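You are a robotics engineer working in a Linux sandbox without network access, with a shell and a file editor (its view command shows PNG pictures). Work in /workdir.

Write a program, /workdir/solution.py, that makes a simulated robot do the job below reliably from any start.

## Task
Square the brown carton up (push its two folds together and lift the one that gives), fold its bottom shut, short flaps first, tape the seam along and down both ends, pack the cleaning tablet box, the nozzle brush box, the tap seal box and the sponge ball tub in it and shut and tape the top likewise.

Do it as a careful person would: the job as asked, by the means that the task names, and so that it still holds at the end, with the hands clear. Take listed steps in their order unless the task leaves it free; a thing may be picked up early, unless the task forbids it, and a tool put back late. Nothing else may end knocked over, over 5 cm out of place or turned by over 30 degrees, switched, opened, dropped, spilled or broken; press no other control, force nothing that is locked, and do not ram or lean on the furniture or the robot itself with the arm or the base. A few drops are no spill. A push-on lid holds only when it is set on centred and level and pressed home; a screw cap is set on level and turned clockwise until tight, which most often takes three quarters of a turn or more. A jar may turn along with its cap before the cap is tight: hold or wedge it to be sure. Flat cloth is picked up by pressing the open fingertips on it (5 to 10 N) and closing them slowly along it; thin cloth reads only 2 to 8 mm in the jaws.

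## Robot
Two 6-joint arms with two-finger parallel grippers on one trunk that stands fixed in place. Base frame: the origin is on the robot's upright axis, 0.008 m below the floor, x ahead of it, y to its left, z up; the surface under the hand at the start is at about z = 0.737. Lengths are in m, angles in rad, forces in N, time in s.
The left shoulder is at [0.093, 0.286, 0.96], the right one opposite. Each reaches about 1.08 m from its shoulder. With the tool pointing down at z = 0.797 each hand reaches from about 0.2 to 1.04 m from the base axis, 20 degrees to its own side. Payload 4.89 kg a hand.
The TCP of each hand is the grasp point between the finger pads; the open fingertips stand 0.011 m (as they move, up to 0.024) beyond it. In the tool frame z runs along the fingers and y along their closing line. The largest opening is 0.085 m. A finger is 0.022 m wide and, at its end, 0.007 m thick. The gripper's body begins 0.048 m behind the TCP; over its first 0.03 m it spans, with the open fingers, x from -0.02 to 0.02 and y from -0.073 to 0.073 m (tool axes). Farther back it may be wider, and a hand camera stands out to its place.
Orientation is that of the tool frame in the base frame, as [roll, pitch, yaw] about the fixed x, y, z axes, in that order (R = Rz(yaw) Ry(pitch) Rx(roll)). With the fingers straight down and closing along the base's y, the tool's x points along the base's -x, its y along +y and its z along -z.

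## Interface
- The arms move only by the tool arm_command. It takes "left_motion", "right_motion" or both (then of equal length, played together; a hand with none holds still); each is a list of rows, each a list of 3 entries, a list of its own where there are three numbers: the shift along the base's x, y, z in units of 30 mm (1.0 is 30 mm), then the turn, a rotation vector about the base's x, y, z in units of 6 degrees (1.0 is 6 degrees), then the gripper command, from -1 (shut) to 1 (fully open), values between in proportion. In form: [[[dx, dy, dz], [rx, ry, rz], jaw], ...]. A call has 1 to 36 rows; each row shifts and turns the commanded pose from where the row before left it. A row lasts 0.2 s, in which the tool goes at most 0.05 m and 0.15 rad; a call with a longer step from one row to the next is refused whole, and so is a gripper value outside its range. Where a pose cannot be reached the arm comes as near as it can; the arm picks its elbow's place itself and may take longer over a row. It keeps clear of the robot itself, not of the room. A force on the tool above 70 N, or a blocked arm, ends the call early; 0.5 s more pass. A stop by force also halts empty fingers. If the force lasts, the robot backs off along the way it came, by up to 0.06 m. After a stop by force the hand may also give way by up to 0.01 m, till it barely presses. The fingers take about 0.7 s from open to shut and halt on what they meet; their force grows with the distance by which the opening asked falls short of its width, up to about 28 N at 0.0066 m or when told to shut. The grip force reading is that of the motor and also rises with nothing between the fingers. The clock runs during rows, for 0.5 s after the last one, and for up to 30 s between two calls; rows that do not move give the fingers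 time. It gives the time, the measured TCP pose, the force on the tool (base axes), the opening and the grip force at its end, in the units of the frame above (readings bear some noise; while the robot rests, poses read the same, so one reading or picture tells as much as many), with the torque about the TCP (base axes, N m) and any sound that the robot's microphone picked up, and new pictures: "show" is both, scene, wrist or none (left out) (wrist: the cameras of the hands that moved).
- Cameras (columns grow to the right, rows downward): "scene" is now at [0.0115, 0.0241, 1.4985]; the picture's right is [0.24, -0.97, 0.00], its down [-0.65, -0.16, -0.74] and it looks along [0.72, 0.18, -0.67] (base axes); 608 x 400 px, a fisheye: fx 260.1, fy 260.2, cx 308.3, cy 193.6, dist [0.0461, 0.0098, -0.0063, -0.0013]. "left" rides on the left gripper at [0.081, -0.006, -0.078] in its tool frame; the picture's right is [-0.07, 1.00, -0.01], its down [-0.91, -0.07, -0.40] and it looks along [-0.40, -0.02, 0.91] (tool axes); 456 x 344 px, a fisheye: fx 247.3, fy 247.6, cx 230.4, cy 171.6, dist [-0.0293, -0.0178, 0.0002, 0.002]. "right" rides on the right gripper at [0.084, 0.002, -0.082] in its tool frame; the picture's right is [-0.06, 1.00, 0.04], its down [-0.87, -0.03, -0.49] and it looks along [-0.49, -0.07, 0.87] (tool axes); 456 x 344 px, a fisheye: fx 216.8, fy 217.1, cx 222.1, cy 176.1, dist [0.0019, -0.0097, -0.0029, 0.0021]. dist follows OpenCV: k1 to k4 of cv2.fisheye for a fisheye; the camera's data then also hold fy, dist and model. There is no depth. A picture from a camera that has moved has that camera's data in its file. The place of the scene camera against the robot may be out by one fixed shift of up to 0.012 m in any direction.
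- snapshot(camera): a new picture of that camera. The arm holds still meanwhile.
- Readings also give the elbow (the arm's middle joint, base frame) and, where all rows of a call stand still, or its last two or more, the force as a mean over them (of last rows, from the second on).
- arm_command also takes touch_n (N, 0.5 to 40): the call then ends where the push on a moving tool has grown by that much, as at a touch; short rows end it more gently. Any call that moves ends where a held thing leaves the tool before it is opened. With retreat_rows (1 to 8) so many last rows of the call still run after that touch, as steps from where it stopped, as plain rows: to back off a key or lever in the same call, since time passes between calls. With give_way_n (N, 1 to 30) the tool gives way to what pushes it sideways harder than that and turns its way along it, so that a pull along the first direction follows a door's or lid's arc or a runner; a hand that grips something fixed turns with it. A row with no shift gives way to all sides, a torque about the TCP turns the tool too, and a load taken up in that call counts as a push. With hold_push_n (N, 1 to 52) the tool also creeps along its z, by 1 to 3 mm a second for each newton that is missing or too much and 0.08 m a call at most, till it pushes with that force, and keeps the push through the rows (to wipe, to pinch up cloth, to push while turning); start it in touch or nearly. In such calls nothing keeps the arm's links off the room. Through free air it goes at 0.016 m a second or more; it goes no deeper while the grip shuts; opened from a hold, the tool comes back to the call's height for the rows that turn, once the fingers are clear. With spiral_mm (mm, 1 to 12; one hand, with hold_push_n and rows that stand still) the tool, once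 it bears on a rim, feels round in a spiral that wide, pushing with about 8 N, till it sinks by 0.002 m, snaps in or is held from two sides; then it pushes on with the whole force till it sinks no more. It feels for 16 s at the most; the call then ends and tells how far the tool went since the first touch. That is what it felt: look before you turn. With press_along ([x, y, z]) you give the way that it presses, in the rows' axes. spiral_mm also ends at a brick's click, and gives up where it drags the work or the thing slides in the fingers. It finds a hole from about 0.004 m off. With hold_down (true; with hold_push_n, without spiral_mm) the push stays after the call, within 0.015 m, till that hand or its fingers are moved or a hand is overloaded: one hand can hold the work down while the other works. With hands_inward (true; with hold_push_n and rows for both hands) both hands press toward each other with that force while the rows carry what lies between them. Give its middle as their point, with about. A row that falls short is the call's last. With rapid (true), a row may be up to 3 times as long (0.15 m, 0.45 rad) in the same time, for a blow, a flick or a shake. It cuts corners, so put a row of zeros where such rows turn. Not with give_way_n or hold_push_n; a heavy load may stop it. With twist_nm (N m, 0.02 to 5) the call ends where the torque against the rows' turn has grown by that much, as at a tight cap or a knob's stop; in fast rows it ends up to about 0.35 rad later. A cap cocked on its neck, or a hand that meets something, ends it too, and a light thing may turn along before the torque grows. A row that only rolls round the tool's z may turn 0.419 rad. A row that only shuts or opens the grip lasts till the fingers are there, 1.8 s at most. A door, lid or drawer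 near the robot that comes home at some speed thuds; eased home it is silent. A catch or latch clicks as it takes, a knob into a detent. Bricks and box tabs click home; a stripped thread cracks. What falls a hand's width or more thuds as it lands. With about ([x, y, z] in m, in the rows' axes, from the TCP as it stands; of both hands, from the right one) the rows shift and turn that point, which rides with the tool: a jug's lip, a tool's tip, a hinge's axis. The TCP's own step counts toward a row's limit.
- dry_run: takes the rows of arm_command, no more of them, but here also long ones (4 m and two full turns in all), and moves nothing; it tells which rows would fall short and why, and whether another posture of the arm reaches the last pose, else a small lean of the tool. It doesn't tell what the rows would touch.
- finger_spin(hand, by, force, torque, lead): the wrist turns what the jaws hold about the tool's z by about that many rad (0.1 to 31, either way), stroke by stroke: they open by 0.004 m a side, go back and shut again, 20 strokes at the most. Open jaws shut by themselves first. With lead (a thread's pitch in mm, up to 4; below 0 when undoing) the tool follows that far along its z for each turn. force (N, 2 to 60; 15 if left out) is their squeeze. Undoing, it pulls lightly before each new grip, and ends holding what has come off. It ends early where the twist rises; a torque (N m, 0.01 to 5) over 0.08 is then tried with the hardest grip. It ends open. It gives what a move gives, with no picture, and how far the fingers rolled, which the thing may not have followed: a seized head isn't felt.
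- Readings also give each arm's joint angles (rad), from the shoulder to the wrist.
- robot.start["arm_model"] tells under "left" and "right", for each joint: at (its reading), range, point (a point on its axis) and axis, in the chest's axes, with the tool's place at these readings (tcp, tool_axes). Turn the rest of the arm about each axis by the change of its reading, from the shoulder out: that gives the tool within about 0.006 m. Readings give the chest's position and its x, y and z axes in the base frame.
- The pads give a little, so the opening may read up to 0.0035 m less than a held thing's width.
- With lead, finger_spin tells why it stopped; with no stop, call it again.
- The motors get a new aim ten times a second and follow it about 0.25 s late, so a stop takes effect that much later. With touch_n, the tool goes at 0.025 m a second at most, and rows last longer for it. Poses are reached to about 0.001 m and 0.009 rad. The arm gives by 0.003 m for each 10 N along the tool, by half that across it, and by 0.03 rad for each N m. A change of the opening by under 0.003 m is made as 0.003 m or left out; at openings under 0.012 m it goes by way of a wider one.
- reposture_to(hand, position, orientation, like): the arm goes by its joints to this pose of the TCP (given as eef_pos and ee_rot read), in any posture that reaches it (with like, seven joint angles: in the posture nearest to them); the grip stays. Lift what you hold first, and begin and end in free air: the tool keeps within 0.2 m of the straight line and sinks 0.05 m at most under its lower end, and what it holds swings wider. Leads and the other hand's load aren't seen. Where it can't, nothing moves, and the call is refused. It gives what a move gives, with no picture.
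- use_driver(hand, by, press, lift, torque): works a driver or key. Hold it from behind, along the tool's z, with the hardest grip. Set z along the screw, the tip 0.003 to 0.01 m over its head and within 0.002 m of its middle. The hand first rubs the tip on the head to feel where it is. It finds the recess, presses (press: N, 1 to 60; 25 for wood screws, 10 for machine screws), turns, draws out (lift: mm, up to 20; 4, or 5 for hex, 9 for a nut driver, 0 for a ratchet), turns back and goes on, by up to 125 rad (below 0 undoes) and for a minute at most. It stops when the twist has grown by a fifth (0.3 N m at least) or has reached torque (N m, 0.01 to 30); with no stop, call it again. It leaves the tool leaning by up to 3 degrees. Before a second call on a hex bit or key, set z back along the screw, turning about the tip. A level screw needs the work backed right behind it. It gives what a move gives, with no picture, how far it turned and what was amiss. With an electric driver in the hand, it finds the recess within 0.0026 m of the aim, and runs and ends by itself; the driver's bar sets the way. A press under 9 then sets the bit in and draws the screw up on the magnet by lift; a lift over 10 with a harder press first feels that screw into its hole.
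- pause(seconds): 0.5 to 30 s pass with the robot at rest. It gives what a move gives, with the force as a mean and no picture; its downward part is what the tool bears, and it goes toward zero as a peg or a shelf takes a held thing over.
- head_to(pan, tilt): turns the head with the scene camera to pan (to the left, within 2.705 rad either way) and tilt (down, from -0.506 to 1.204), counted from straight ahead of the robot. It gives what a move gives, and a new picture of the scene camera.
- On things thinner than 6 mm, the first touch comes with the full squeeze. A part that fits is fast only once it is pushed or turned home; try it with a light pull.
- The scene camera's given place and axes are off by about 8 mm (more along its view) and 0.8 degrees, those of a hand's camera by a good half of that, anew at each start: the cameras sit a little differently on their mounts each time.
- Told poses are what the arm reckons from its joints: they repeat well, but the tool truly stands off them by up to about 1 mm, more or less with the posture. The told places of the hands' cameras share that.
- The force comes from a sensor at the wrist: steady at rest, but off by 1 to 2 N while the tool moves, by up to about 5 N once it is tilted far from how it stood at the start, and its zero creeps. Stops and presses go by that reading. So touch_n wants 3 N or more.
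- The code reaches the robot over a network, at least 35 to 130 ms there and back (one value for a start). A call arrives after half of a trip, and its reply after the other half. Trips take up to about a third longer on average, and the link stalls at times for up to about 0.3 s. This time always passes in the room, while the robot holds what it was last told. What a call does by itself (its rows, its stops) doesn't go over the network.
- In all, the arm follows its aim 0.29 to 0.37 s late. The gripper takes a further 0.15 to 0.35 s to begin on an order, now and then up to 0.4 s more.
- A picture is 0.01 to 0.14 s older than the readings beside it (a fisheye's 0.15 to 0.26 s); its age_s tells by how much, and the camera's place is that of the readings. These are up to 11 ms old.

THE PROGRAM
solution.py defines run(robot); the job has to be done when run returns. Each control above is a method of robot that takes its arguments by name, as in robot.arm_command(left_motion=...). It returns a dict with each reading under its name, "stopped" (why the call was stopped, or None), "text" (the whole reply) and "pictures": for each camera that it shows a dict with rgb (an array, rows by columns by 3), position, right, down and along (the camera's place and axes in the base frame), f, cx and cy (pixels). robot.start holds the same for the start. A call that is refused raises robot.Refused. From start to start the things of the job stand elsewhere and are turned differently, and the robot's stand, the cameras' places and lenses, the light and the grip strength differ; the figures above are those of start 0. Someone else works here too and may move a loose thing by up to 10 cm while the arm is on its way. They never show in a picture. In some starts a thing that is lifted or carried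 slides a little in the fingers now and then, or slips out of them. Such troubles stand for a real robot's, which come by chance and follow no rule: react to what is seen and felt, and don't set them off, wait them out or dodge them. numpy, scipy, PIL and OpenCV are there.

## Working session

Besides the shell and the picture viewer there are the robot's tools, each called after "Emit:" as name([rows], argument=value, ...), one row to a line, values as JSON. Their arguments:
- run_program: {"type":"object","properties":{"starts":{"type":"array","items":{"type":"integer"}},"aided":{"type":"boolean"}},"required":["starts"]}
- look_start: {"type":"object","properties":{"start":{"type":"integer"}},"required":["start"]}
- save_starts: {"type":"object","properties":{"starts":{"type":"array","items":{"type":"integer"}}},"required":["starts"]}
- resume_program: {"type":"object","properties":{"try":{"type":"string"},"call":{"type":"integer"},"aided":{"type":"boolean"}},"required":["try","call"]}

Start 0 reads:
clock: 0.0
left_eef_pos: [0.5007, 0.3914, 0.993]
left_ee_rot: [3.142, 0.0, -3.141]
left_wrist_force: [0.0, 0.0, 0.0]
left_ft_torque: [0.0, 0.0, 0.0]
left_gripper_width: 0.0852
left_finger_force: 0.1
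left_joint angles: [-0.244, -0.099, 0.0, 2.058, 1.958, 1.571, -0.244]
left_elbow: [0.0199, 0.4029, 1.383]
right_eef_pos: [0.5535, -0.0873, 1.0042]
right_ee_rot: [3.14, 0.0, 3.142]
right_wrist_force: [0.0, 0.0, 0.0]
right_ft_torque: [0.0, 0.0, 0.0]
right_gripper_width: 0.0852
right_finger_force: 0.0
right_joint angles: [0.365, 0.258, 0.0, 1.637, 1.894, 1.569, 0.365]
right_elbow: [0.1591, -0.3749, 1.3709]
chest position: [0.0, 0.0, 0.9602]
chest axes: [[1.0, 0.0, 0.0], [0.0, 1.0, 0.0], [0.0, 0.0, 1.0]]
head pan, tilt: [0.243, 0.731]
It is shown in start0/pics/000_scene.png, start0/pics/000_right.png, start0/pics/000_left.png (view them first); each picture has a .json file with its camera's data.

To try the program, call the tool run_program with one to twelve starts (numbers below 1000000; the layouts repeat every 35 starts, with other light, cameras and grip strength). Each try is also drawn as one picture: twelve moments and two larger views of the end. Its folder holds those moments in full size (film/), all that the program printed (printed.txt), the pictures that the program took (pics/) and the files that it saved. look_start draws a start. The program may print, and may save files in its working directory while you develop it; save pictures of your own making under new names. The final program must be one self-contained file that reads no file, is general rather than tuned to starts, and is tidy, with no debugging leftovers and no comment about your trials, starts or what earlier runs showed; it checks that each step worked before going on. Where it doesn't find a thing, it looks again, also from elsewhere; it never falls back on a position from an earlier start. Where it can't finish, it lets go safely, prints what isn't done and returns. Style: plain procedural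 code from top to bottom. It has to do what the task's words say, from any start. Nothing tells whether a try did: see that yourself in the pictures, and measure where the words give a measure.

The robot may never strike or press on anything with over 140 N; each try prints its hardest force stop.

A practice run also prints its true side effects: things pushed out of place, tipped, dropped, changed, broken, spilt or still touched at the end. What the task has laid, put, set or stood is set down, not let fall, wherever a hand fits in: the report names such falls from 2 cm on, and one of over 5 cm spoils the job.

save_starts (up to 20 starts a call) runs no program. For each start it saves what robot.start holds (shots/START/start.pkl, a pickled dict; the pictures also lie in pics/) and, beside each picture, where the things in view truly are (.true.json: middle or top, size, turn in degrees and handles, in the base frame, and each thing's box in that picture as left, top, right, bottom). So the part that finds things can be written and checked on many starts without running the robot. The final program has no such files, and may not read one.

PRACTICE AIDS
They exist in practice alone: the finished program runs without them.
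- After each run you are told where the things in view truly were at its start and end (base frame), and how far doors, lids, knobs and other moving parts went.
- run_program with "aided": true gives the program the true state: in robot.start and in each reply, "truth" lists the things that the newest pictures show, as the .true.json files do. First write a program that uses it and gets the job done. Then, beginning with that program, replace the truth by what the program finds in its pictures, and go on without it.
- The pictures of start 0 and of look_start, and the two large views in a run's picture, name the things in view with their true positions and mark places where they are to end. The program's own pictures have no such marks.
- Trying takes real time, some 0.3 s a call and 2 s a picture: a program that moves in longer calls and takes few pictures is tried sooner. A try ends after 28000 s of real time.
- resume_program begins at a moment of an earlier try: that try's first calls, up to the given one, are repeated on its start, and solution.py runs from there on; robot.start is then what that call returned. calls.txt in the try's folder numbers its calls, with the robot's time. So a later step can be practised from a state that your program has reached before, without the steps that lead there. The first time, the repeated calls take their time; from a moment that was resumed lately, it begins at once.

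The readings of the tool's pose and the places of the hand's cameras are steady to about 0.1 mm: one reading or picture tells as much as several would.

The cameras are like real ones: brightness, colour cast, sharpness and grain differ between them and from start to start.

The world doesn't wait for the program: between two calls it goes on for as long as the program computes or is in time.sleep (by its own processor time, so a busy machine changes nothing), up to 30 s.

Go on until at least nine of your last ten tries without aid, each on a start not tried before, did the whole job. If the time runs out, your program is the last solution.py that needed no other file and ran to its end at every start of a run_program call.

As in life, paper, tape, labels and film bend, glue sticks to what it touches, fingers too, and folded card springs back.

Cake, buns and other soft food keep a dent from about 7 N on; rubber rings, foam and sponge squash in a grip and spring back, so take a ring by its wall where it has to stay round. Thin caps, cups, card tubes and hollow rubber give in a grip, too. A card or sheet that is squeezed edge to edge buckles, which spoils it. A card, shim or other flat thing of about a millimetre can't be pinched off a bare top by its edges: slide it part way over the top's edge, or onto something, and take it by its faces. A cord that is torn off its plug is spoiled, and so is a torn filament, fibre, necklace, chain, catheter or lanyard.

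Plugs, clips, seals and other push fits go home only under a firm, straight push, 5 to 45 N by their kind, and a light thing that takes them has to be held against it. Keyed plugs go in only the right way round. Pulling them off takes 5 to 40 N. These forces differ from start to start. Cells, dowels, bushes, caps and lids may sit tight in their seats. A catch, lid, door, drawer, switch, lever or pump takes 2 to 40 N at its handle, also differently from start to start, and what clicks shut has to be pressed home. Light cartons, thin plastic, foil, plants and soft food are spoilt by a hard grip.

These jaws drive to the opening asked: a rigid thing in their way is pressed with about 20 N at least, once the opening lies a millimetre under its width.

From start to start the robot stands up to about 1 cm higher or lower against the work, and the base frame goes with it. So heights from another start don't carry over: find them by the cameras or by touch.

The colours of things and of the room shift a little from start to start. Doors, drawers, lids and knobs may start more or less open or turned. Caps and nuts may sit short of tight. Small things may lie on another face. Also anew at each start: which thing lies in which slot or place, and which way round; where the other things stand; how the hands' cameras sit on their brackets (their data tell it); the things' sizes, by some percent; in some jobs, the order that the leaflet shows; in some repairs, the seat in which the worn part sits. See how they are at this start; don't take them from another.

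```bash
cd /workdir; ls -laR . | head -50; cat start0/pics/*.json; nproc; free -g; python3 -V
```

```text
.:
total 16
drwxr-xr-x  4 agent agent 4096 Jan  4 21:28 .
drwxr-xr-x 22 root  root  4096 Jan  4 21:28 ..
drwxr-xr-x  2 agent agent 4096 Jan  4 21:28 pics
drwxr-xr-x  3 agent agent 4096 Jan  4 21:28 start0

./pics:
total 8
drwxr-xr-x 2 agent agent 4096 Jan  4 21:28 .
drwxr-xr-x 4 agent agent 4096 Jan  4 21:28 ..

./start0:
total 12
drwxr-xr-x 3 agent agent 4096 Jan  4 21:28 .
drwxr-xr-x 4 agent agent 4096 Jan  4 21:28 ..
drwxr-xr-x 2 agent agent 4096 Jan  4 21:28 pics

./start0/pics:
total 896
drwxr-xr-x 2 agent agent   4096 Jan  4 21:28 .
drwxr-xr-x 3 agent agent   4096 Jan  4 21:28 ..
-rw-r--r-- 1 agent agent    274 Jan  1  1970 000_left.json
-rw-r--r-- 1 agent agent 254859 Jan  1  1970 000_left.png
-rw-r--r-- 1 agent agent    276 Jan  1  1970 000_right.json
-rw-r--r-- 1 agent agent 239486 Jan  1  1970 000_right.png
-rw-r--r-- 1 agent agent    274 Jan  1  1970 000_scene.json
-rw-r--r-- 1 agent agent 397076 Jan  1  1970 000_scene.png
{"position": [0.4201, 0.386, 1.0707], "right": [0.0684, 0.9976, 0.0042], "down": [0.9123, -0.0642, 0.4045], "along": [0.4038, -0.0239, -0.9145], "f": 247.3, "cx": 230.4, "cy": 171.6, "fy": 247.6, "dist": [-0.0293, -0.0178, 0.0002, 0.002], "model": "fisheye", "age_s": 0.191}{"position": [0.4699, -0.0851, 1.086], "right": [0.0612, 0.9972, -0.0424], "down": [0.8687, -0.0322, 0.4944], "along": [0.4916, -0.067, -0.8682], "f": 216.8, "cx": 222.1, "cy": 176.1, "fy": 217.1, "dist": [0.0019, -0.0097, -0.0029, 0.0021], "model": "fisheye", "age_s": 0.187}{"position": [0.0115, 0.0241, 1.4985], "right": [0.2398, -0.9708, 0.0], "down": [-0.6485, -0.1602, -0.7441], "along": [0.7224, 0.1784, -0.668], "f": 260.1, "cx": 308.3, "cy": 193.6, "fy": 260.2, "dist":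 [0.0461, 0.0098, -0.0063, -0.0013], "model": "fisheye", "age_s": 0.189}2
               total        used        free      shared  buff/cache   available
Mem:               3           0           3           0           0           3
Swap:              0           0           0
Python 3.13.15
```

View /workdir/start0/pics/000_scene.png

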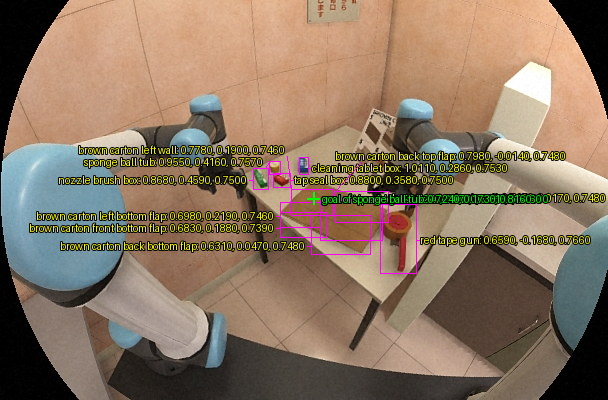

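View /workdir/start0/pics/000_right.png

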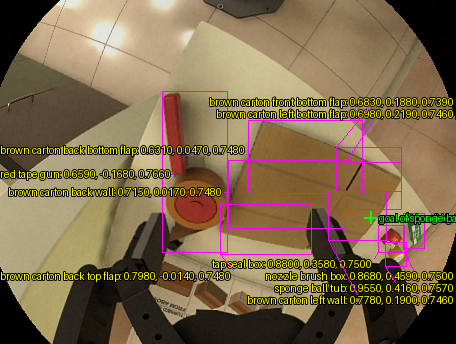

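View /workdir/start0/pics/000_left.png

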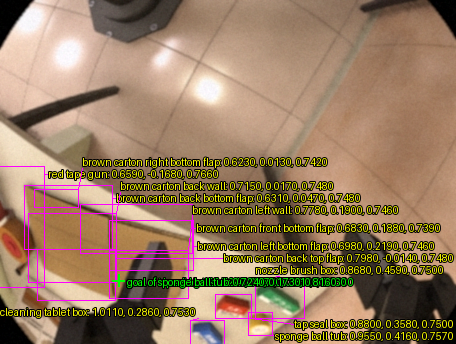

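Emit:
save_starts(starts=[0,1,2,3,4,5,6,7,8,9,10,11,12,13,14,15,16,17,18,19])

```text
shots/0: start.pkl, pics/000_scene.true.json, pics/000_right.true.json, pics/000_left.true.json
shots/1: start.pkl, pics/000_scene.true.json, pics/000_right.true.json, pics/000_left.true.json
shots/2: start.pkl, pics/000_scene.true.json, pics/000_right.true.json, pics/000_left.true.json
shots/3: start.pkl, pics/000_scene.true.json, pics/000_right.true.json, pics/000_left.true.json
shots/4: start.pkl, pics/000_scene.true.json, pics/000_right.true.json, pics/000_left.true.json
shots/5: start.pkl, pics/000_scene.true.json, pics/000_right.true.json, pics/000_left.true.json
shots/6: start.pkl, pics/000_scene.true.json, pics/000_right.true.json, pics/000_left.true.json
shots/7: start.pkl, pics/000_scene.true.json, pics/000_right.true.json, pics/000_left.true.json
shots/8: start.pkl, pics/000_scene.true.json, pics/000_right.true.json, pics/000_left.true.json
shots/9: start.pkl, pics/000_scene.true.json, pics/000_right.true.json, pics/000_left.true.json
shots/10: start.pkl, pics/000_scene.true.json, pics/000_right.true.json, pics/000_left.true.json
shots/11: start.pkl, pics/000_scene.true.json, pics/000_right.true.json, pics/000_left.true.json
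shots/12: start.pkl, pics/000_scene.true.json, pics/000_right.true.json, pics/000_left.true.json
shots/13: start.pkl, pics/000_scene.true.json, pics/000_right.true.json, pics/000_left.true.json
shots/14: start.pkl, pics/000_scene.true.json, pics/000_right.true.json, pics/000_left.true.json
shots/15: start.pkl, pics/000_scene.true.json, pics/000_right.true.json, pics/000_left.true.json
shots/16: start.pkl, pics/000_scene.true.json, pics/000_right.true.json, pics/000_left.true.json
shots/17: start.pkl, pics/000_scene.true.json, pics/000_right.true.json, pics/000_left.true.json
shots/18: start.pkl, pics/000_scene.true.json, pics/000_right.true.json, pics/000_left.true.json
shots/19: start.pkl, pics/000_scene.true.json, pics/000_right.true.json, pics/000_left.true.json
```

Emit:
look_start(start=1)

```text
clock: 0.0
left_eef_pos: [0.4628, 0.4059, 1.017]
left_ee_rot: [-3.141, 0.0, -3.141]
left_wrist_force: [0.0, 0.0, 0.0]
left_ft_torque: [0.0, 0.0, 0.0]
left_gripper_width: 0.0851
left_finger_force: 0.1
left_joint angles: [-0.304, -0.225, 0.0, 2.094, 1.869, 1.571, -0.304]
left_elbow: [-0.0279, 0.3851, 1.3741]
right_eef_pos: [0.5537, -0.0913, 0.997]
right_ee_rot: [3.14, 0.0, 3.142]
right_wrist_force: [0.0, 0.0, 0.0]
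right_ft_torque: [0.0, 0.0, 0.0]
right_gripper_width: 0.0851
right_finger_force: 0.1
right_joint angles: [0.36, 0.258, 0.0, 1.656, 1.915, 1.571, 0.36]
right_elbow: [0.1591, -0.3749, 1.3711]
chest position: [-0.0, 0.0002, 0.9601]
chest axes: [[1.0, 0.0001, 0.0], [-0.0001, 1.0, 0.0], [0.0, 0.0, 1.0]]
head pan, tilt: [0.066, 0.878]
pictures: runs/002_start1/pics/000_scene.png, runs/002_start1/pics/000_right.png, runs/002_start1/pics/000_left.png
```

```bash
cd /workdir; ls shots/0/pics; cat shots/0/pics/000_scene.true.json; python3 -c "
import pickle
d=pickle.load(open('shots/0/start.pkl','rb'))
for k,v in d.items():
    if k=='pictures':
        for c,p in v.items(): print(c,{a:(b.shape if hasattr(b,'shape') and a=='rgb' else b) for a,b in p.items()})
    else: print(k,repr(v))
"; pip list 2>/dev/null
```

```text
000_left.json
000_left.png
000_left.true.json
000_right.json
000_right.png
000_right.true.json
000_scene.json
000_scene.png
000_scene.true.json
{"time_s": 0.0, "things": [{"name": "cleaning tablet box", "centre": [1.011, 0.286, 0.753], "size": [0.091, 0.049, 0.03], "yaw": 15.0, "tilt": 0, "foot_top_z": [0.737, 0.768], "box": [299, 157, 308, 174]}, {"name": "brown carton inside", "top": [0.724, 0.173, 0.816], "size": [0.208, 0.138], "yaw": -110.0}, {"name": "nozzle brush box", "centre": [0.868, 0.459, 0.75], "size": [0.118, 0.034, 0.025], "yaw": 39.0, "tilt": 0, "foot_top_z": [0.737, 0.762], "box": [253, 168, 268, 189]}, {"name": "tap seal box", "centre": [0.88, 0.358, 0.75], "size": [0.061, 0.046, 0.025], "yaw": 59.0, "tilt": 0, "foot_top_z": [0.737, 0.762], "box": [273, 173, 290, 187]}, {"name": "sponge ball tub", "centre": [0.955, 0.416, 0.757], "size": [0.051, 0.051, 0.038], "yaw": 86.0, "tilt": 0, "foot_top_z": [0.737, 0.776], "box": [269, 161, 280, 174]}, {"name":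 "red tape gun", "centre": [0.659, -0.168, 0.766], "size": [0.307, 0.125, 0.058], "yaw": -2.0, "tilt": 0, "foot_top_z": [0.737, 0.795], "handles": [[0.565, -0.182, 0.766]], "box": [380, 204, 416, 273]}, {"name": "brown carton right bottom flap", "centre": [0.623, 0.013, 0.742], "handles": [[0.603, 0.045, 0.741]], "moves": "turns", "axis": [0.34, 0.94, -0.03], "pivot": [0.659, 0.0, 0.742], "now": -0.0, "shut_open": [90.0, 0.0]}, {"name": "brown carton back bottom flap", "centre": [0.631, 0.047, 0.748], "handles": [[0.591, 0.024, 0.748]], "moves": "turns", "axis": [-0.34, -0.94, 0.0], "pivot": [0.667, 0.034, 0.748], "now": 0.0, "shut_open": [90.0, 0.0], "box": [311, 215, 370, 254]}, {"name": "brown carton back wall", "centre": [0.715, 0.017, 0.748], "moves": "turns", "axis": [-0.94, 0.34, 0.0], "pivot": [0.677, -0.087, 0.746], "now": 178.0, "shut_open": [90.0, 0.0], "box": [320, 200, 382, 240]}, {"name": "brown carton left bottom flap", "centre": [0.698, 0.219, 0.746], "handles": [[0.662, 0.207, 0.747]], "moves": "turns", "axis": [-0.34, -0.94, 0.03], "pivot": [0.734, 0.206, 0.746], "now": 0.0, "shut_open": [90.0, 0.0], "box": [280, 202, 320, 227]}, {"name": "brown carton back top flap", "centre": [0.798, -0.014, 0.748], "handles": [[0.826, -0.024, 0.748]], "moves": "turns", "axis": [0.34, 0.94, 0.0], "pivot": [0.762, -0.001, 0.748], "now": 0.0, "shut_open": [90.0, 0.0], "box": [335, 191, 388, 222]}, {"name": "brown carton front bottom flap", "centre": [0.683, 0.188, 0.739], "handles": [[0.667, 0.232, 0.739]], "moves": "turns", "axis": [0.34, 0.94, 0.0], "pivot": [0.718, 0.175, 0.739], "now": 0.0, "shut_open": [90.0, 0.0], "box": [280, 212, 326, 237]}, {"name": "brown carton left wall", "centre": [0.778, 0.19, 0.746], "moves": "turns", "axis": [-0.94, 0.34, 0.0], "pivot":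 [0.752, 0.12, 0.747], "now": 2.0, "shut_open": [90.0, 0.0], "box": [291, 189, 333, 215]}]}stopped None
text 'clock: 0.0\nleft_eef_pos: [0.5007, 0.3914, 0.993]\nleft_ee_rot: [3.142, 0.0, -3.141]\nleft_wrist_force: [0.0, 0.0, 0.0]\nleft_ft_torque: [0.0, 0.0, 0.0]\nleft_gripper_width: 0.0852\nleft_finger_force: 0.1\nleft_joint angles: [-0.244, -0.099, 0.0, 2.058, 1.958, 1.571, -0.244]\nleft_elbow: [0.0199, 0.4029, 1.383]\nright_eef_pos: [0.5535, -0.0873, 1.0042]\nright_ee_rot: [3.14, 0.0, 3.142]\nright_wrist_force: [0.0, 0.0, 0.0]\nright_ft_torque: [0.0, 0.0, 0.0]\nright_gripper_width: 0.0852\nright_finger_force: 0.0\nright_joint angles: [0.365, 0.258, 0.0, 1.637, 1.894, 1.569, 0.365]\nright_elbow: [0.1591, -0.3749, 1.3709]\nchest position: [0.0, 0.0, 0.9602]\nchest axes: [[1.0, 0.0, 0.0], [0.0, 1.0, 0.0], [0.0, 0.0, 1.0]]\nhead pan, tilt: [0.243, 0.731]'
clock 0.0
left_eef_pos [0.5007, 0.3914, 0.993]
left_ee_rot [3.142, 0.0, -3.141]
left_wrist_force [0.0, 0.0, 0.0]
left_ft_torque [0.0, 0.0, 0.0]
left_gripper_width 0.0852
left_finger_force 0.1
left_joint angles [-0.244, -0.099, 0.0, 2.058, 1.958, 1.571, -0.244]
left_elbow [0.0199, 0.4029, 1.383]
right_eef_pos [0.5535, -0.0873, 1.0042]
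right_ee_rot [3.14, 0.0, 3.142]
right_wrist_force [0.0, 0.0, 0.0]
right_ft_torque [0.0, 0.0, 0.0]
right_gripper_width 0.0852
right_finger_force 0.0
right_joint angles [0.365, 0.258, 0.0, 1.637, 1.894, 1.569, 0.365]
right_elbow [0.1591, -0.3749, 1.3709]
chest position [0.0, 0.0, 0.9602]
chest axes [[1.0, 0.0, 0.0], [0.0, 1.0, 0.0], [0.0, 0.0, 1.0]]
head pan, tilt [0.243, 0.731]
scene {'position': array([0.0115, 0.0241, 1.4985]), 'right': array([ 0.2398, -0.9708,  0.    ]), 'down': array([-0.6485, -0.1602, -0.7441]), 'along': array([ 0.7224,  0.1784, -0.668 ]), 'f': 260.1, 'cx': 308.3, 'cy': 193.6, 'fy': 260.2, 'dist': array([ 0.0461,  0.0098, -0.0063, -0.0013]), 'model': 'fisheye', 'age_s': 0.189, 'rgb': (400, 608, 3)}
right {'position': array([ 0.4699, -0.0851,  1.086 ]), 'right': array([ 0.0612,  0.9972, -0.0424]), 'down': array([ 0.8687, -0.0322,  0.4944]), 'along': array([ 0.4916, -0.067 , -0.8682]), 'f': 216.8, 'cx': 222.1, 'cy': 176.1, 'fy': 217.1, 'dist': array([ 0.0019, -0.0097, -0.0029,  0.0021]), 'model': 'fisheye', 'age_s': 0.187, 'rgb': (344, 456, 3)}
left {'position': array([0.4201, 0.386 , 1.0707]), 'right': array([0.0684, 0.9976, 0.0042]), 'down': array([ 0.9123, -0.0642,  0.4045]), 'along': array([ 0.4038, -0.0239, -0.9145]), 'f': 247.3, 'cx': 230.4, 'cy': 171.6, 'fy': 247.6, 'dist': array([-0.0293, -0.0178,  0.0002,  0.002 ]), 'model': 'fisheye', 'age_s': 0.191, 'rgb': (344, 456, 3)}
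arm_model {'left': {'at': [-0.24382, -0.10001, 0.0, 2.05809, 1.95861, 1.57027, -0.24365], 'range': [[-2.96706, 2.96706], [-1.65806, 1.95477], [0.0, 0.0], [0.03491, 2.86234], [-1.15192, 4.76475], [-2.96706, 2.96706], [-3.05433, 3.05433]], 'point': [[0.06, 0.42, 0.0], [0.0933, 0.2861, 0.0], [0.0933, 0.2861, 0.0], [0.0205, 0.403, 0.4229], [0.3727, 0.4906, 0.2748], [0.4034, 0.3673, 0.2748], [0.5005, 0.3914, 0.1749]], 'axis': [[0.0, 0.0, -1.0], [-0.2414, 0.9704, 0.0], [0.0, 0.0, 0.0], [-0.2414, 0.9704, 0.0], [0.2414, -0.9704, 0.0], [0.9704, 0.2414, 0.0006], [-0.0008, 0.0004, 1.0]], 'slides': [False, False, False, False, False, False, False], 'tcp': [0.5006, 0.3914, 0.0329], 'tool_axes': [[-1.0, -0.0002, -0.0008], [-0.0002, 1.0, -0.0004], [0.0008, -0.0004, -1.0]]}, 'right': {'at': [0.36547, 0.25779, 0.0, 1.6366, 1.89421, 1.56957, 0.3653], 'range': [[-2.96706, 2.96706], [-1.65806, 1.95477], [0.0, 0.0], [0.03491, 2.86234], [-1.15192, 4.76475], [-2.96706, 2.96706], [-3.05433, 3.05433]], 'point': [[0.06, -0.42, 0.0], [0.0107, -0.2911, 0.0], [0.0107, -0.2911, 0.0], [0.1587, -0.3747, 0.411], [0.5058, -0.2419, 0.2863], [0.4604, -0.1233, 0.2863], [0.5537, -0.0875, 0.1863]], 'axis': [[0.0, 0.0, 1.0], [-0.3574, 0.934, 0.0], [0.0, 0.0, 0.0], [-0.3574, 0.934, 0.0], [0.3574, -0.934, 0.0], [-0.934, -0.3574, 0.0002], [-0.0006, 0.001, -1.0]], 'slides': [False, False, False, False, False, False, False], 'tcp': [0.5537, -0.0873, 0.0442], 'tool_axes': [[-1.0, -0.0002, 0.0006], [-0.0002, 1.0, 0.001], [-0.0006, 0.001, -1.0]]}}
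```

Emit:
save_starts(starts=[20,21,22,23,24,25,26,27,28,29,30,31,32,33,34])

```text
shots/20: start.pkl, pics/000_scene.true.json, pics/000_right.true.json, pics/000_left.true.json
shots/21: start.pkl, pics/000_scene.true.json, pics/000_right.true.json, pics/000_left.true.json
shots/22: start.pkl, pics/000_scene.true.json, pics/000_right.true.json, pics/000_left.true.json
shots/23: start.pkl, pics/000_scene.true.json, pics/000_right.true.json, pics/000_left.true.json
shots/24: start.pkl, pics/000_scene.true.json, pics/000_right.true.json, pics/000_left.true.json
shots/25: start.pkl, pics/000_scene.true.json, pics/000_right.true.json, pics/000_left.true.json
shots/26: start.pkl, pics/000_scene.true.json, pics/000_right.true.json, pics/000_left.true.json
shots/27: start.pkl, pics/000_scene.true.json, pics/000_right.true.json, pics/000_left.true.json
shots/28: start.pkl, pics/000_scene.true.json, pics/000_right.true.json, pics/000_left.true.json
shots/29: start.pkl, pics/000_scene.true.json, pics/000_right.true.json, pics/000_left.true.json
shots/30: start.pkl, pics/000_scene.true.json, pics/000_right.true.json, pics/000_left.true.json
shots/31: start.pkl, pics/000_scene.true.json, pics/000_right.true.json, pics/000_left.true.json
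shots/32: start.pkl, pics/000_scene.true.json, pics/000_right.true.json, pics/000_left.true.json
shots/33: start.pkl, pics/000_scene.true.json, pics/000_right.true.json, pics/000_left.true.json
shots/34: start.pkl, pics/000_scene.true.json, pics/000_right.true.json, pics/000_left.true.json
```

View /workdir/shots/0/pics/000_scene.png

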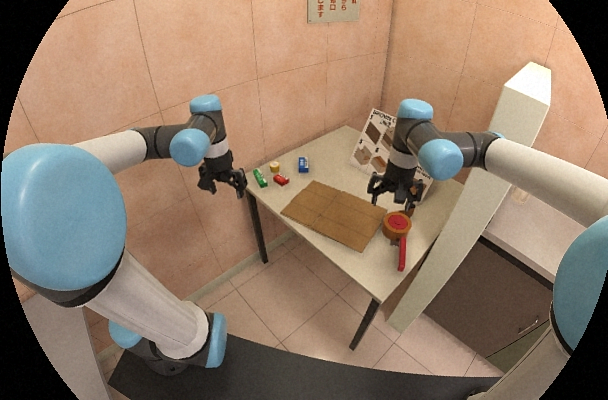

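```bash
cd /workdir; mkdir -p dev; cat > dev/mont.py <<'E'
from PIL import Image, ImageDraw
import sys
for k,rng in enumerate([range(0,12),range(12,24),range(24,35)]):
    M=Image.new('RGB',(4*480,3*420))
    for i,s in enumerate(rng):
        im=Image.open(f'shots/{s}/pics/000_scene.png').crop((180,70,500,350)).resize((480,420),Image.LANCZOS)
        ImageDraw.Draw(im).text((5,5),str(s),fill='yellow')
        M.paste(im,((i%4)*480,(i//4)*420))
    M.save(f'dev/m{k}.png')
E
python3 dev/mont.py
python3 - <<'E'
import json,pickle,numpy as np
for s in range(35):
    T={}
    for c in ['scene','left','right']:
        for t in json.load(open(f'/workdir/shots/{s}/pics/000_{c}.true.json'))['things']: T[t['name']]=t
    d=pickle.load(open(f'/workdir/shots/{s}/start.pkl','rb'))
    i=T.get('brown carton inside'); g=T.get('red tape gun')
    print(s,'ins',i['top'],i['size'],i['yaw'],'gun',g['centre'],g['size'],g['yaw'],g['handles'],'L',d['left_eef_pos'],'R',d['right_eef_pos'])
    print('    ',[(n[:5],t['centre'],t['size'],t['yaw']) for n,t in T.items() if 'carton' not in n and 'gun' not in n])
E
```

```text
0 ins [0.724, 0.173, 0.816] [0.208, 0.138] -110.0 gun [0.659, -0.168, 0.766] [0.307, 0.125, 0.058] -2.0 [[0.565, -0.182, 0.766]] L [0.5007, 0.3914, 0.993] R [0.5535, -0.0873, 1.0042]
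     [('clean', [1.011, 0.286, 0.753], [0.091, 0.049, 0.03], 15.0), ('nozzl', [0.868, 0.459, 0.75], [0.118, 0.034, 0.025], 39.0), ('tap s', [0.88, 0.358, 0.75], [0.061, 0.046, 0.025], 59.0), ('spong', [0.955, 0.416, 0.757], [0.051, 0.051, 0.038], 86.0)]
1 ins [0.545, 0.128, 0.81] [0.208, 0.138] -125.0 gun [0.412, -0.263, 0.761] [0.307, 0.125, 0.058] 18.0 [[0.328, -0.308, 0.761]] L [0.4628, 0.4059, 1.017] R [0.5537, -0.0913, 0.997]
     [('clean', [0.728, 0.252, 0.749], [0.1, 0.054, 0.033], -67.0), ('nozzl', [0.864, 0.159, 0.745], [0.13, 0.038, 0.027], -128.0), ('tap s', [0.842, 0.269, 0.745], [0.067, 0.05, 0.027], 155.0), ('spong', [0.777, 0.316, 0.75], [0.048, 0.048, 0.036], 3.0)]
2 ins [0.699, 0.149, 0.802] [0.208, 0.138] -122.0 gun [0.504, -0.163, 0.752] [0.307, 0.125, 0.058] -22.0 [[0.411, -0.144, 0.752]] L [0.5172, 0.4313, 1.0222] R [0.559, -0.0279, 0.9932]
     [('clean', [0.759, 0.341, 0.739], [0.095, 0.051, 0.032], -10.0), ('nozzl', [0.892, 0.363, 0.736], [0.123, 0.036, 0.026], 138.0), ('tap s', [0.861, 0.222, 0.736], [0.063, 0.048, 0.026], -34.0), ('spong', [0.7, 0.465, 0.742], [0.051, 0.051, 0.037], 95.0)]
3 ins [0.704, 0.207, 0.801] [0.208, 0.138] -124.0 gun [0.583, -0.136, 0.752] [0.307, 0.125, 0.058] 18.0 [[0.499, -0.181, 0.752]] L [0.4481, 0.4657, 0.9939] R [0.5605, -0.0087, 0.9916]
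     [('clean', [0.824, 0.355, 0.738], [0.09, 0.049, 0.03], -162.0), ('nozzl', [1.026, 0.304, 0.735], [0.116, 0.034, 0.024], 156.0), ('tap s', [0.822, 0.51, 0.735], [0.06, 0.045, 0.024], -113.0), ('spong', [0.908, 0.414, 0.742], [0.051, 0.051, 0.039], -101.0)]
4 ins [0.669, 0.006, 0.801] [0.208, 0.138] -151.0 gun [0.57, -0.328, 0.752] [0.307, 0.125, 0.058] -7.0 [[0.475, -0.334, 0.752]] L [0.6943, 0.4061, 1.0123] R [0.6176, -0.1664, 1.0594]
     [('clean', [0.734, 0.186, 0.738], [0.094, 0.051, 0.031], -16.0), ('nozzl', [0.858, 0.084, 0.735], [0.121, 0.035, 0.025], -45.0), ('tap s', [0.77, 0.263, 0.735], [0.063, 0.047, 0.025], 133.0), ('spong', [1.011, 0.134, 0.74], [0.047, 0.047, 0.034], -12.0)]
5 ins [0.588, 0.356, 0.816] [0.208, 0.138] -111.0 gun [0.501, 0.025, 0.766] [0.307, 0.125, 0.058] -57.0 [[0.435, 0.094, 0.766]] L [0.4186, 0.4933, 1.078] R [0.4651, 0.0913, 1.0755]
     [('clean', [0.466, 0.623, 0.754], [0.102, 0.055, 0.034], 176.0), ('nozzl', [0.734, 0.552, 0.751], [0.132, 0.038, 0.028], -166.0), ('tap s', [0.6, 0.556, 0.751], [0.068, 0.051, 0.028], -105.0), ('spong', [0.718, 0.636, 0.755], [0.051, 0.051, 0.036], -29.0)]
6 ins [0.709, -0.024, 0.803] [0.208, 0.138] -164.0 gun [0.408, -0.291, 0.754] [0.307, 0.125, 0.058] -56.0 [[0.341, -0.223, 0.754]] L [0.5596, 0.2914, 1.0217] R [0.4333, -0.1942, 1.0471]
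     [('clean', [0.899, -0.05, 0.741], [0.099, 0.054, 0.033], -60.0), ('nozzl', [0.845, 0.081, 0.738], [0.128, 0.037, 0.027], 93.0), ('tap s', [0.969, 0.033, 0.738], [0.066, 0.049, 0.027], 163.0), ('spong', [0.962, 0.149, 0.743], [0.047, 0.047, 0.035], -79.0)]
7 ins [0.745, -0.065, 0.802] [0.208, 0.138] -144.0 gun [0.464, -0.308, 0.753] [0.307, 0.125, 0.058] -54.0 [[0.395, -0.243, 0.753]] L [0.6629, 0.2828, 1.0298] R [0.5906, -0.2042, 1.0616]
     [('clean', [0.759, 0.135, 0.74], [0.096, 0.052, 0.032], -9.0), ('nozzl', [0.959, 0.034, 0.737], [0.125, 0.036, 0.026], -26.0), ('tap s', [0.856, 0.078, 0.737], [0.064, 0.048, 0.026], 88.0), ('spong', [0.845, 0.208, 0.743], [0.051, 0.051, 0.038], 69.0)]
8 ins [0.646, 0.09, 0.813] [0.208, 0.138] -108.0 gun [0.522, -0.249, 0.763] [0.307, 0.125, 0.058] -69.0 [[0.473, -0.168, 0.763]] L [0.5812, 0.3376, 0.9989] R [0.5531, -0.0919, 1.0482]
     [('clean', [0.929, -0.021, 0.751], [0.099, 0.053, 0.033], -43.0), ('nozzl', [0.854, 0.246, 0.748], [0.128, 0.037, 0.027], -62.0), ('tap s', [0.71, 0.242, 0.748], [0.066, 0.049, 0.027], 134.0), ('spong', [0.77, 0.316, 0.754], [0.047, 0.047, 0.039], -124.0)]
9 ins [0.604, 0.047, 0.816] [0.208, 0.138] -134.0 gun [0.4, -0.286, 0.766] [0.307, 0.125, 0.058] 9.0 [[0.31, -0.318, 0.766]] L [0.6678, 0.3941, 1.0525] R [0.4454, -0.1625, 1.017]
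     [('clean', [0.792, 0.214, 0.754], [0.103, 0.056, 0.034], -130.0), ('nozzl', [0.845, 0.083, 0.751], [0.133, 0.039, 0.028], -58.0), ('tap s', [0.925, 0.187, 0.751], [0.068, 0.051, 0.028], -139.0), ('spong', [0.743, 0.3, 0.756], [0.046, 0.046, 0.038], 48.0)]
10 ins [0.436, 0.393, 0.817] [0.208, 0.138] -93.0 gun [0.469, 0.046, 0.768] [0.307, 0.125, 0.058] -31.0 [[0.38, 0.08, 0.768]] L [0.4254, 0.5947, 0.984] R [0.466, 0.0865, 1.046]
     [('clean', [0.36, 0.56, 0.756], [0.102, 0.055, 0.034], -95.0), ('nozzl', [0.559, 0.633, 0.752], [0.132, 0.038, 0.028], -84.0), ('tap s', [0.471, 0.6, 0.752], [0.068, 0.051, 0.028], 17.0), ('spong', [0.469, 0.69, 0.758], [0.044, 0.044, 0.039], 38.0)]
11 ins [0.736, -0.106, 0.801] [0.208, 0.138] -163.0 gun [0.455, -0.377, 0.752] [0.307, 0.125, 0.058] -33.0 [[0.367, -0.34, 0.752]] L [0.5688, 0.1886, 0.9882] R [0.5888, -0.2591, 1.0608]
     [('clean', [0.903, 0.098, 0.738], [0.093, 0.05, 0.031], 63.0), ('nozzl', [0.866, -0.037, 0.735], [0.12, 0.035, 0.025], -81.0), ('tap s', [0.792, 0.067, 0.735], [0.062, 0.046, 0.025], -161.0), ('spong', [0.964, -0.162, 0.741], [0.049, 0.049, 0.035], 85.0)]
12 ins [0.686, 0.042, 0.812] [0.208, 0.138] -76.0 gun [0.6, -0.266, 0.763] [0.307, 0.125, 0.058] -25.0 [[0.508, -0.242, 0.763]] L [0.6392, 0.3417, 1.0177] R [0.541, -0.1472, 1.0605]
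     [('clean', [0.952, 0.109, 0.75], [0.099, 0.054, 0.033], 25.0), ('nozzl', [0.902, 0.208, 0.747], [0.128, 0.037, 0.027], -31.0), ('tap s', [0.894, 0.323, 0.747], [0.066, 0.049, 0.027], 21.0), ('spong', [0.985, 0.306, 0.753], [0.047, 0.047, 0.039], -20.0)]
13 ins [0.664, -0.068, 0.806] [0.208, 0.138] -159.0 gun [0.462, -0.371, 0.756] [0.307, 0.125, 0.058] -25.0 [[0.37, -0.347, 0.756]] L [0.5125, 0.2271, 1.0174] R [0.6464, -0.288, 1.003]
     [('clean', [0.878, -0.068, 0.743], [0.096, 0.052, 0.032], 65.0), ('nozzl', [0.967, -0.009, 0.74], [0.124, 0.036, 0.026], -47.0), ('tap s', [0.989, -0.175, 0.74], [0.064, 0.048, 0.026], -125.0), ('spong', [0.909, 0.086, 0.745], [0.05, 0.05, 0.035], -42.0)]
14 ins [0.676, 0.048, 0.818] [0.208, 0.138] -142.0 gun [0.501, -0.317, 0.769] [0.307, 0.125, 0.058] -1.0 [[0.407, -0.333, 0.769]] L [0.6003, 0.2654, 1.0147] R [0.5459, -0.1299, 1.0438]
     [('clean', [0.859, 0.186, 0.756], [0.099, 0.054, 0.033], 164.0), ('nozzl', [0.987, 0.055, 0.753], [0.128, 0.037, 0.027], 105.0), ('tap s', [0.96, 0.221, 0.753], [0.066, 0.05, 0.027], 127.0), ('spong', [1.029, 0.15, 0.758], [0.051, 0.051, 0.036], 45.0)]
15 ins [0.622, 0.045, 0.803] [0.208, 0.138] -123.0 gun [0.486, -0.338, 0.753] [0.307, 0.125, 0.058] 4.0 [[0.394, -0.362, 0.753]] L [0.6663, 0.3496, 1.0054] R [0.4333, -0.1924, 1.0245]
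     [('clean', [0.756, 0.165, 0.74], [0.092, 0.05, 0.031], 132.0), ('nozzl', [0.878, 0.058, 0.737], [0.119, 0.035, 0.025], 121.0), ('tap s', [0.856, -0.13, 0.737], [0.061, 0.046, 0.025], 156.0), ('spong', [0.936, 0.152, 0.742], [0.051, 0.051, 0.035], 150.0)]
16 ins [0.73, 0.002, 0.81] [0.208, 0.138] -166.0 gun [0.544, -0.27, 0.76] [0.307, 0.125, 0.058] -67.0 [[0.492, -0.19, 0.76]] L [0.5894, 0.3307, 1.0225] R [0.5179, -0.2132, 1.0453]
     [('clean', [0.896, 0.233, 0.747], [0.097, 0.053, 0.032], -147.0), ('nozzl', [0.873, 0.071, 0.744], [0.126, 0.037, 0.026], 131.0), ('tap s', [1.011, 0.059, 0.744], [0.065, 0.049, 0.026], -23.0), ('spong', [0.808, 0.198, 0.75], [0.05, 0.05, 0.039], 57.0)]
17 ins [0.634, -0.158, 0.807] [0.208, 0.138] -64.0 gun [0.456, -0.294, 0.757] [0.307, 0.125, 0.058] -93.0 [[0.443, -0.2, 0.757]] L [0.6128, 0.2246, 1.0584] R [0.4155, -0.2288, 1.0247]
     [('clean', [0.776, 0.07, 0.745], [0.1, 0.054, 0.033], 36.0), ('nozzl', [0.852, -0.055, 0.742], [0.129, 0.037, 0.027], 92.0), ('tap s', [0.927, 0.072, 0.742], [0.066, 0.05, 0.027], -96.0), ('spong', [0.96, -0.012, 0.746], [0.047, 0.047, 0.035], -84.0)]
18 ins [0.636, -0.143, 0.818] [0.208, 0.138] -130.0 gun [0.434, -0.408, 0.769] [0.307, 0.125, 0.058] -47.0 [[0.358, -0.351, 0.769]] L [0.5516, 0.0979, 1.0223] R [0.4082, -0.2411, 1.0088]
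     [('clean', [0.922, -0.106, 0.756], [0.094, 0.051, 0.031], -157.0), ('nozzl', [0.913, -0.183, 0.753], [0.121, 0.035, 0.025], -164.0), ('tap s', [0.826, -0.028, 0.753], [0.063, 0.047, 0.025], -164.0), ('spong', [0.921, 0.09, 0.758], [0.047, 0.047, 0.036], -49.0)]
19 ins [0.628, 0.194, 0.809] [0.208, 0.138] -108.0 gun [0.463, -0.197, 0.76] [0.307, 0.125, 0.058] 33.0 [[0.394, -0.263, 0.76]] L [0.6453, 0.4655, 0.9954] R [0.5567, -0.0695, 1.0689]
     [('clean', [0.821, 0.021, 0.746], [0.094, 0.051, 0.031], 38.0), ('nozzl', [0.852, 0.255, 0.743], [0.121, 0.035, 0.025], 136.0), ('tap s', [0.948, 0.225, 0.743], [0.063, 0.047, 0.025], -84.0), ('spong', [0.807, 0.361, 0.75], [0.048, 0.048, 0.038], 94.0)]
20 ins [0.583, -0.052, 0.804] [0.208, 0.138] -131.0 gun [0.477, -0.411, 0.754] [0.307, 0.125, 0.058] -35.0 [[0.391, -0.371, 0.754]] L [0.6076, 0.2785, 1.0618] R [0.5835, -0.2701, 1.0087]
     [('clean', [0.881, -0.156, 0.741], [0.092, 0.05, 0.031], -123.0), ('nozzl', [0.819, 0.012, 0.738], [0.119, 0.034, 0.025], -54.0), ('tap s', [0.917, 0.136, 0.738], [0.061, 0.046, 0.025], -63.0), ('spong', [0.956, 0.02, 0.743], [0.05, 0.05, 0.035], 44.0)]
21 ins [0.671, 0.03, 0.802] [0.208, 0.138] -133.0 gun [0.439, -0.276, 0.753] [0.307, 0.125, 0.058] -41.0 [[0.357, -0.228, 0.753]] L [0.6419, 0.3318, 1.048] R [0.543, -0.139, 0.9861]
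     [('clean', [0.858, 0.214, 0.741], [0.104, 0.056, 0.035], -130.0), ('nozzl', [0.873, 0.027, 0.738], [0.134, 0.039, 0.028], -43.0), ('tap s', [0.985, 0.091, 0.738], [0.069, 0.052, 0.028], 88.0), ('spong', [0.902, 0.127, 0.742], [0.048, 0.048, 0.036], -151.0)]
22 ins [0.518, -0.078, 0.807] [0.208, 0.138] -117.0 gun [0.48, -0.425, 0.757] [0.307, 0.125, 0.058] -30.0 [[0.39, -0.393, 0.757]] L [0.4903, 0.2729, 0.9815] R [0.6228, -0.201, 0.9991]
     [('clean', [0.842, 0.036, 0.745], [0.098, 0.053, 0.033], 64.0), ('nozzl', [0.618, 0.096, 0.742], [0.127, 0.037, 0.027], 154.0), ('tap s', [0.765, 0.122, 0.742], [0.066, 0.049, 0.027], 70.0), ('spong', [0.654, 0.258, 0.745], [0.051, 0.051, 0.034], -111.0)]
23 ins [0.705, -0.044, 0.801] [0.208, 0.138] -126.0 gun [0.537, -0.362, 0.752] [0.307, 0.125, 0.058] -51.0 [[0.464, -0.301, 0.752]] L [0.4865, 0.2774, 1.0563] R [0.5921, -0.2253, 0.9561]
     [('clean', [0.989, -0.002, 0.738], [0.094, 0.051, 0.031], -75.0), ('nozzl', [0.864, 0.096, 0.735], [0.122, 0.035, 0.026], 175.0), ('tap s', [0.746, 0.159, 0.735], [0.063, 0.047, 0.026], -99.0), ('spong', [0.916, 0.178, 0.742], [0.051, 0.051, 0.038], -109.0)]
24 ins [0.661, 0.12, 0.811] [0.208, 0.138] -133.0 gun [0.477, -0.25, 0.761] [0.307, 0.125, 0.058] 11.0 [[0.389, -0.286, 0.761]] L [0.6105, 0.3857, 1.0225] R [0.5563, -0.0685, 1.0226]
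     [('clean', [0.763, 0.258, 0.75], [0.103, 0.056, 0.034], 81.0), ('nozzl', [0.877, 0.16, 0.746], [0.133, 0.039, 0.028], -41.0), ('tap s', [0.969, 0.215, 0.746], [0.069, 0.052, 0.028], -133.0), ('spong', [0.887, 0.228, 0.75], [0.048, 0.048, 0.035], 61.0)]
25 ins [0.687, -0.034, 0.807] [0.208, 0.138] -143.0 gun [0.408, -0.338, 0.757] [0.307, 0.125, 0.058] -54.0 [[0.339, -0.272, 0.757]] L [0.534, 0.1702, 1.0514] R [0.6131, -0.2562, 1.0328]
     [('clean', [0.783, 0.129, 0.744], [0.096, 0.052, 0.032], 50.0), ('nozzl', [0.936, -0.098, 0.741], [0.124, 0.036, 0.026], 50.0), ('tap s', [0.987, 0.017, 0.741], [0.064, 0.048, 0.026], -72.0), ('spong', [0.845, 0.064, 0.746], [0.05, 0.05, 0.035], -176.0)]
26 ins [0.707, 0.083, 0.815] [0.208, 0.138] -132.0 gun [0.532, -0.207, 0.765] [0.307, 0.125, 0.058] -34.0 [[0.444, -0.169, 0.765]] L [0.5453, 0.3276, 1.0707] R [0.5492, -0.1117, 1.021]
     [('clean', [0.906, 0.288, 0.751], [0.091, 0.049, 0.03], 62.0), ('nozzl', [1.064, 0.162, 0.748], [0.117, 0.034, 0.025], 49.0), ('tap s', [0.856, 0.184, 0.748], [0.061, 0.045, 0.025], 115.0), ('spong', [1.025, 0.268, 0.755], [0.045, 0.045, 0.038], 17.0)]
27 ins [0.547, -0.086, 0.802] [0.208, 0.138] -44.0 gun [0.472, -0.358, 0.753] [0.307, 0.125, 0.058] -50.0 [[0.399, -0.298, 0.753]] L [0.6551, 0.3239, 1.025] R [0.5973, -0.2348, 1.0295]
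     [('clean', [0.669, 0.157, 0.74], [0.096, 0.052, 0.032], -35.0), ('nozzl', [0.784, 0.233, 0.737], [0.125, 0.036, 0.026], 12.0), ('tap s', [0.94, 0.048, 0.737], [0.064, 0.048, 0.026], 133.0), ('spong', [0.735, 0.313, 0.741], [0.052, 0.052, 0.034], -128.0)]
28 ins [0.683, 0.03, 0.81] [0.208, 0.138] -132.0 gun [0.483, -0.264, 0.761] [0.307, 0.125, 0.058] -17.0 [[0.388, -0.253, 0.761]] L [0.626, 0.3858, 0.984] R [0.5444, -0.1308, 1.0376]
     [('clean', [0.749, 0.173, 0.747], [0.09, 0.049, 0.03], 161.0), ('nozzl', [0.936, 0.008, 0.744], [0.116, 0.034, 0.024], -9.0), ('tap s', [0.837, 0.293, 0.744], [0.06, 0.045, 0.024], 173.0), ('spong', [0.877, 0.122, 0.749], [0.045, 0.045, 0.034], -28.0)]
29 ins [0.63, 0.285, 0.805] [0.208, 0.138] -134.0 gun [0.546, -0.096, 0.755] [0.307, 0.125, 0.058] -16.0 [[0.452, -0.087, 0.755]] L [0.4853, 0.5539, 0.9861] R [0.4746, 0.0042, 1.0509]
     [('clean', [0.864, 0.469, 0.741], [0.09, 0.049, 0.03], 51.0), ('nozzl', [0.817, 0.379, 0.739], [0.117, 0.034, 0.024], 126.0), ('tap s', [0.698, 0.475, 0.739], [0.06, 0.045, 0.024], -58.0), ('spong', [0.76, 0.536, 0.745], [0.051, 0.051, 0.036], 80.0)]
30 ins [0.668, 0.016, 0.812] [0.208, 0.138] -129.0 gun [0.488, -0.347, 0.762] [0.307, 0.125, 0.058] 20.0 [[0.406, -0.396, 0.762]] L [0.5705, 0.2395, 0.9888] R [0.5947, -0.2602, 1.0712]
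     [('clean', [0.741, 0.151, 0.749], [0.092, 0.05, 0.031], -52.0), ('nozzl', [0.892, 0.01, 0.746], [0.119, 0.034, 0.025], 123.0), ('tap s', [0.891, 0.204, 0.746], [0.061, 0.046, 0.025], -111.0), ('spong', [0.97, 0.173, 0.751], [0.051, 0.051, 0.034], 56.0)]
31 ins [0.592, -0.001, 0.81] [0.208, 0.138] -113.0 gun [0.497, -0.314, 0.76] [0.307, 0.125, 0.058] -41.0 [[0.415, -0.266, 0.76]] L [0.5352, 0.2916, 1.0351] R [0.7064, -0.1881, 0.9733]
     [('clean', [0.732, 0.163, 0.748], [0.1, 0.054, 0.033], -46.0), ('nozzl', [0.905, -0.088, 0.745], [0.129, 0.037, 0.027], -114.0), ('tap s', [0.846, 0.083, 0.745], [0.067, 0.05, 0.027], 66.0), ('spong', [0.84, 0.22, 0.75], [0.05, 0.05, 0.038], 165.0)]
32 ins [0.698, 0.077, 0.814] [0.208, 0.138] -143.0 gun [0.475, -0.269, 0.764] [0.307, 0.125, 0.058] -6.0 [[0.38, -0.276, 0.764]] L [0.5597, 0.2553, 1.0066] R [0.4489, -0.1543, 1.075]
     [('clean', [0.88, 0.238, 0.751], [0.092, 0.05, 0.031], -85.0), ('nozzl', [0.948, 0.044, 0.748], [0.119, 0.034, 0.025], -85.0), ('tap s', [1.006, 0.132, 0.748], [0.061, 0.046, 0.025], -156.0), ('spong', [0.856, 0.12, 0.752], [0.05, 0.05, 0.033], 16.0)]
33 ins [0.67, 0.084, 0.801] [0.208, 0.138] 180.0 gun [0.378, -0.204, 0.752] [0.307, 0.125, 0.058] -5.0 [[0.283, -0.213, 0.752]] L [0.5149, 0.3048, 1.0431] R [0.4575, -0.1257, 1.0545]
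     [('clean', [0.806, 0.284, 0.738], [0.089, 0.048, 0.03], 50.0), ('nozzl', [0.92, 0.187, 0.735], [0.115, 0.034, 0.024], 131.0), ('tap s', [0.674, 0.333, 0.735], [0.06, 0.045, 0.024], -86.0), ('spong', [0.729, 0.19, 0.74], [0.048, 0.048, 0.035], -44.0)]
34 ins [0.637, 0.14, 0.813] [0.208, 0.138] -115.0 gun [0.546, -0.235, 0.763] [0.307, 0.125, 0.058] 17.0 [[0.462, -0.28, 0.763]] L [0.5485, 0.3877, 0.9791] R [0.559, -0.0382, 0.9667]
     [('clean', [0.965, 0.287, 0.749], [0.09, 0.049, 0.03], -28.0), ('nozzl', [0.909, 0.16, 0.747], [0.116, 0.034, 0.024], 80.0), ('tap s', [0.869, 0.318, 0.747], [0.06, 0.045, 0.024], -152.0), ('spong', [0.758, 0.343, 0.751], [0.05, 0.05, 0.034], -97.0)]
```

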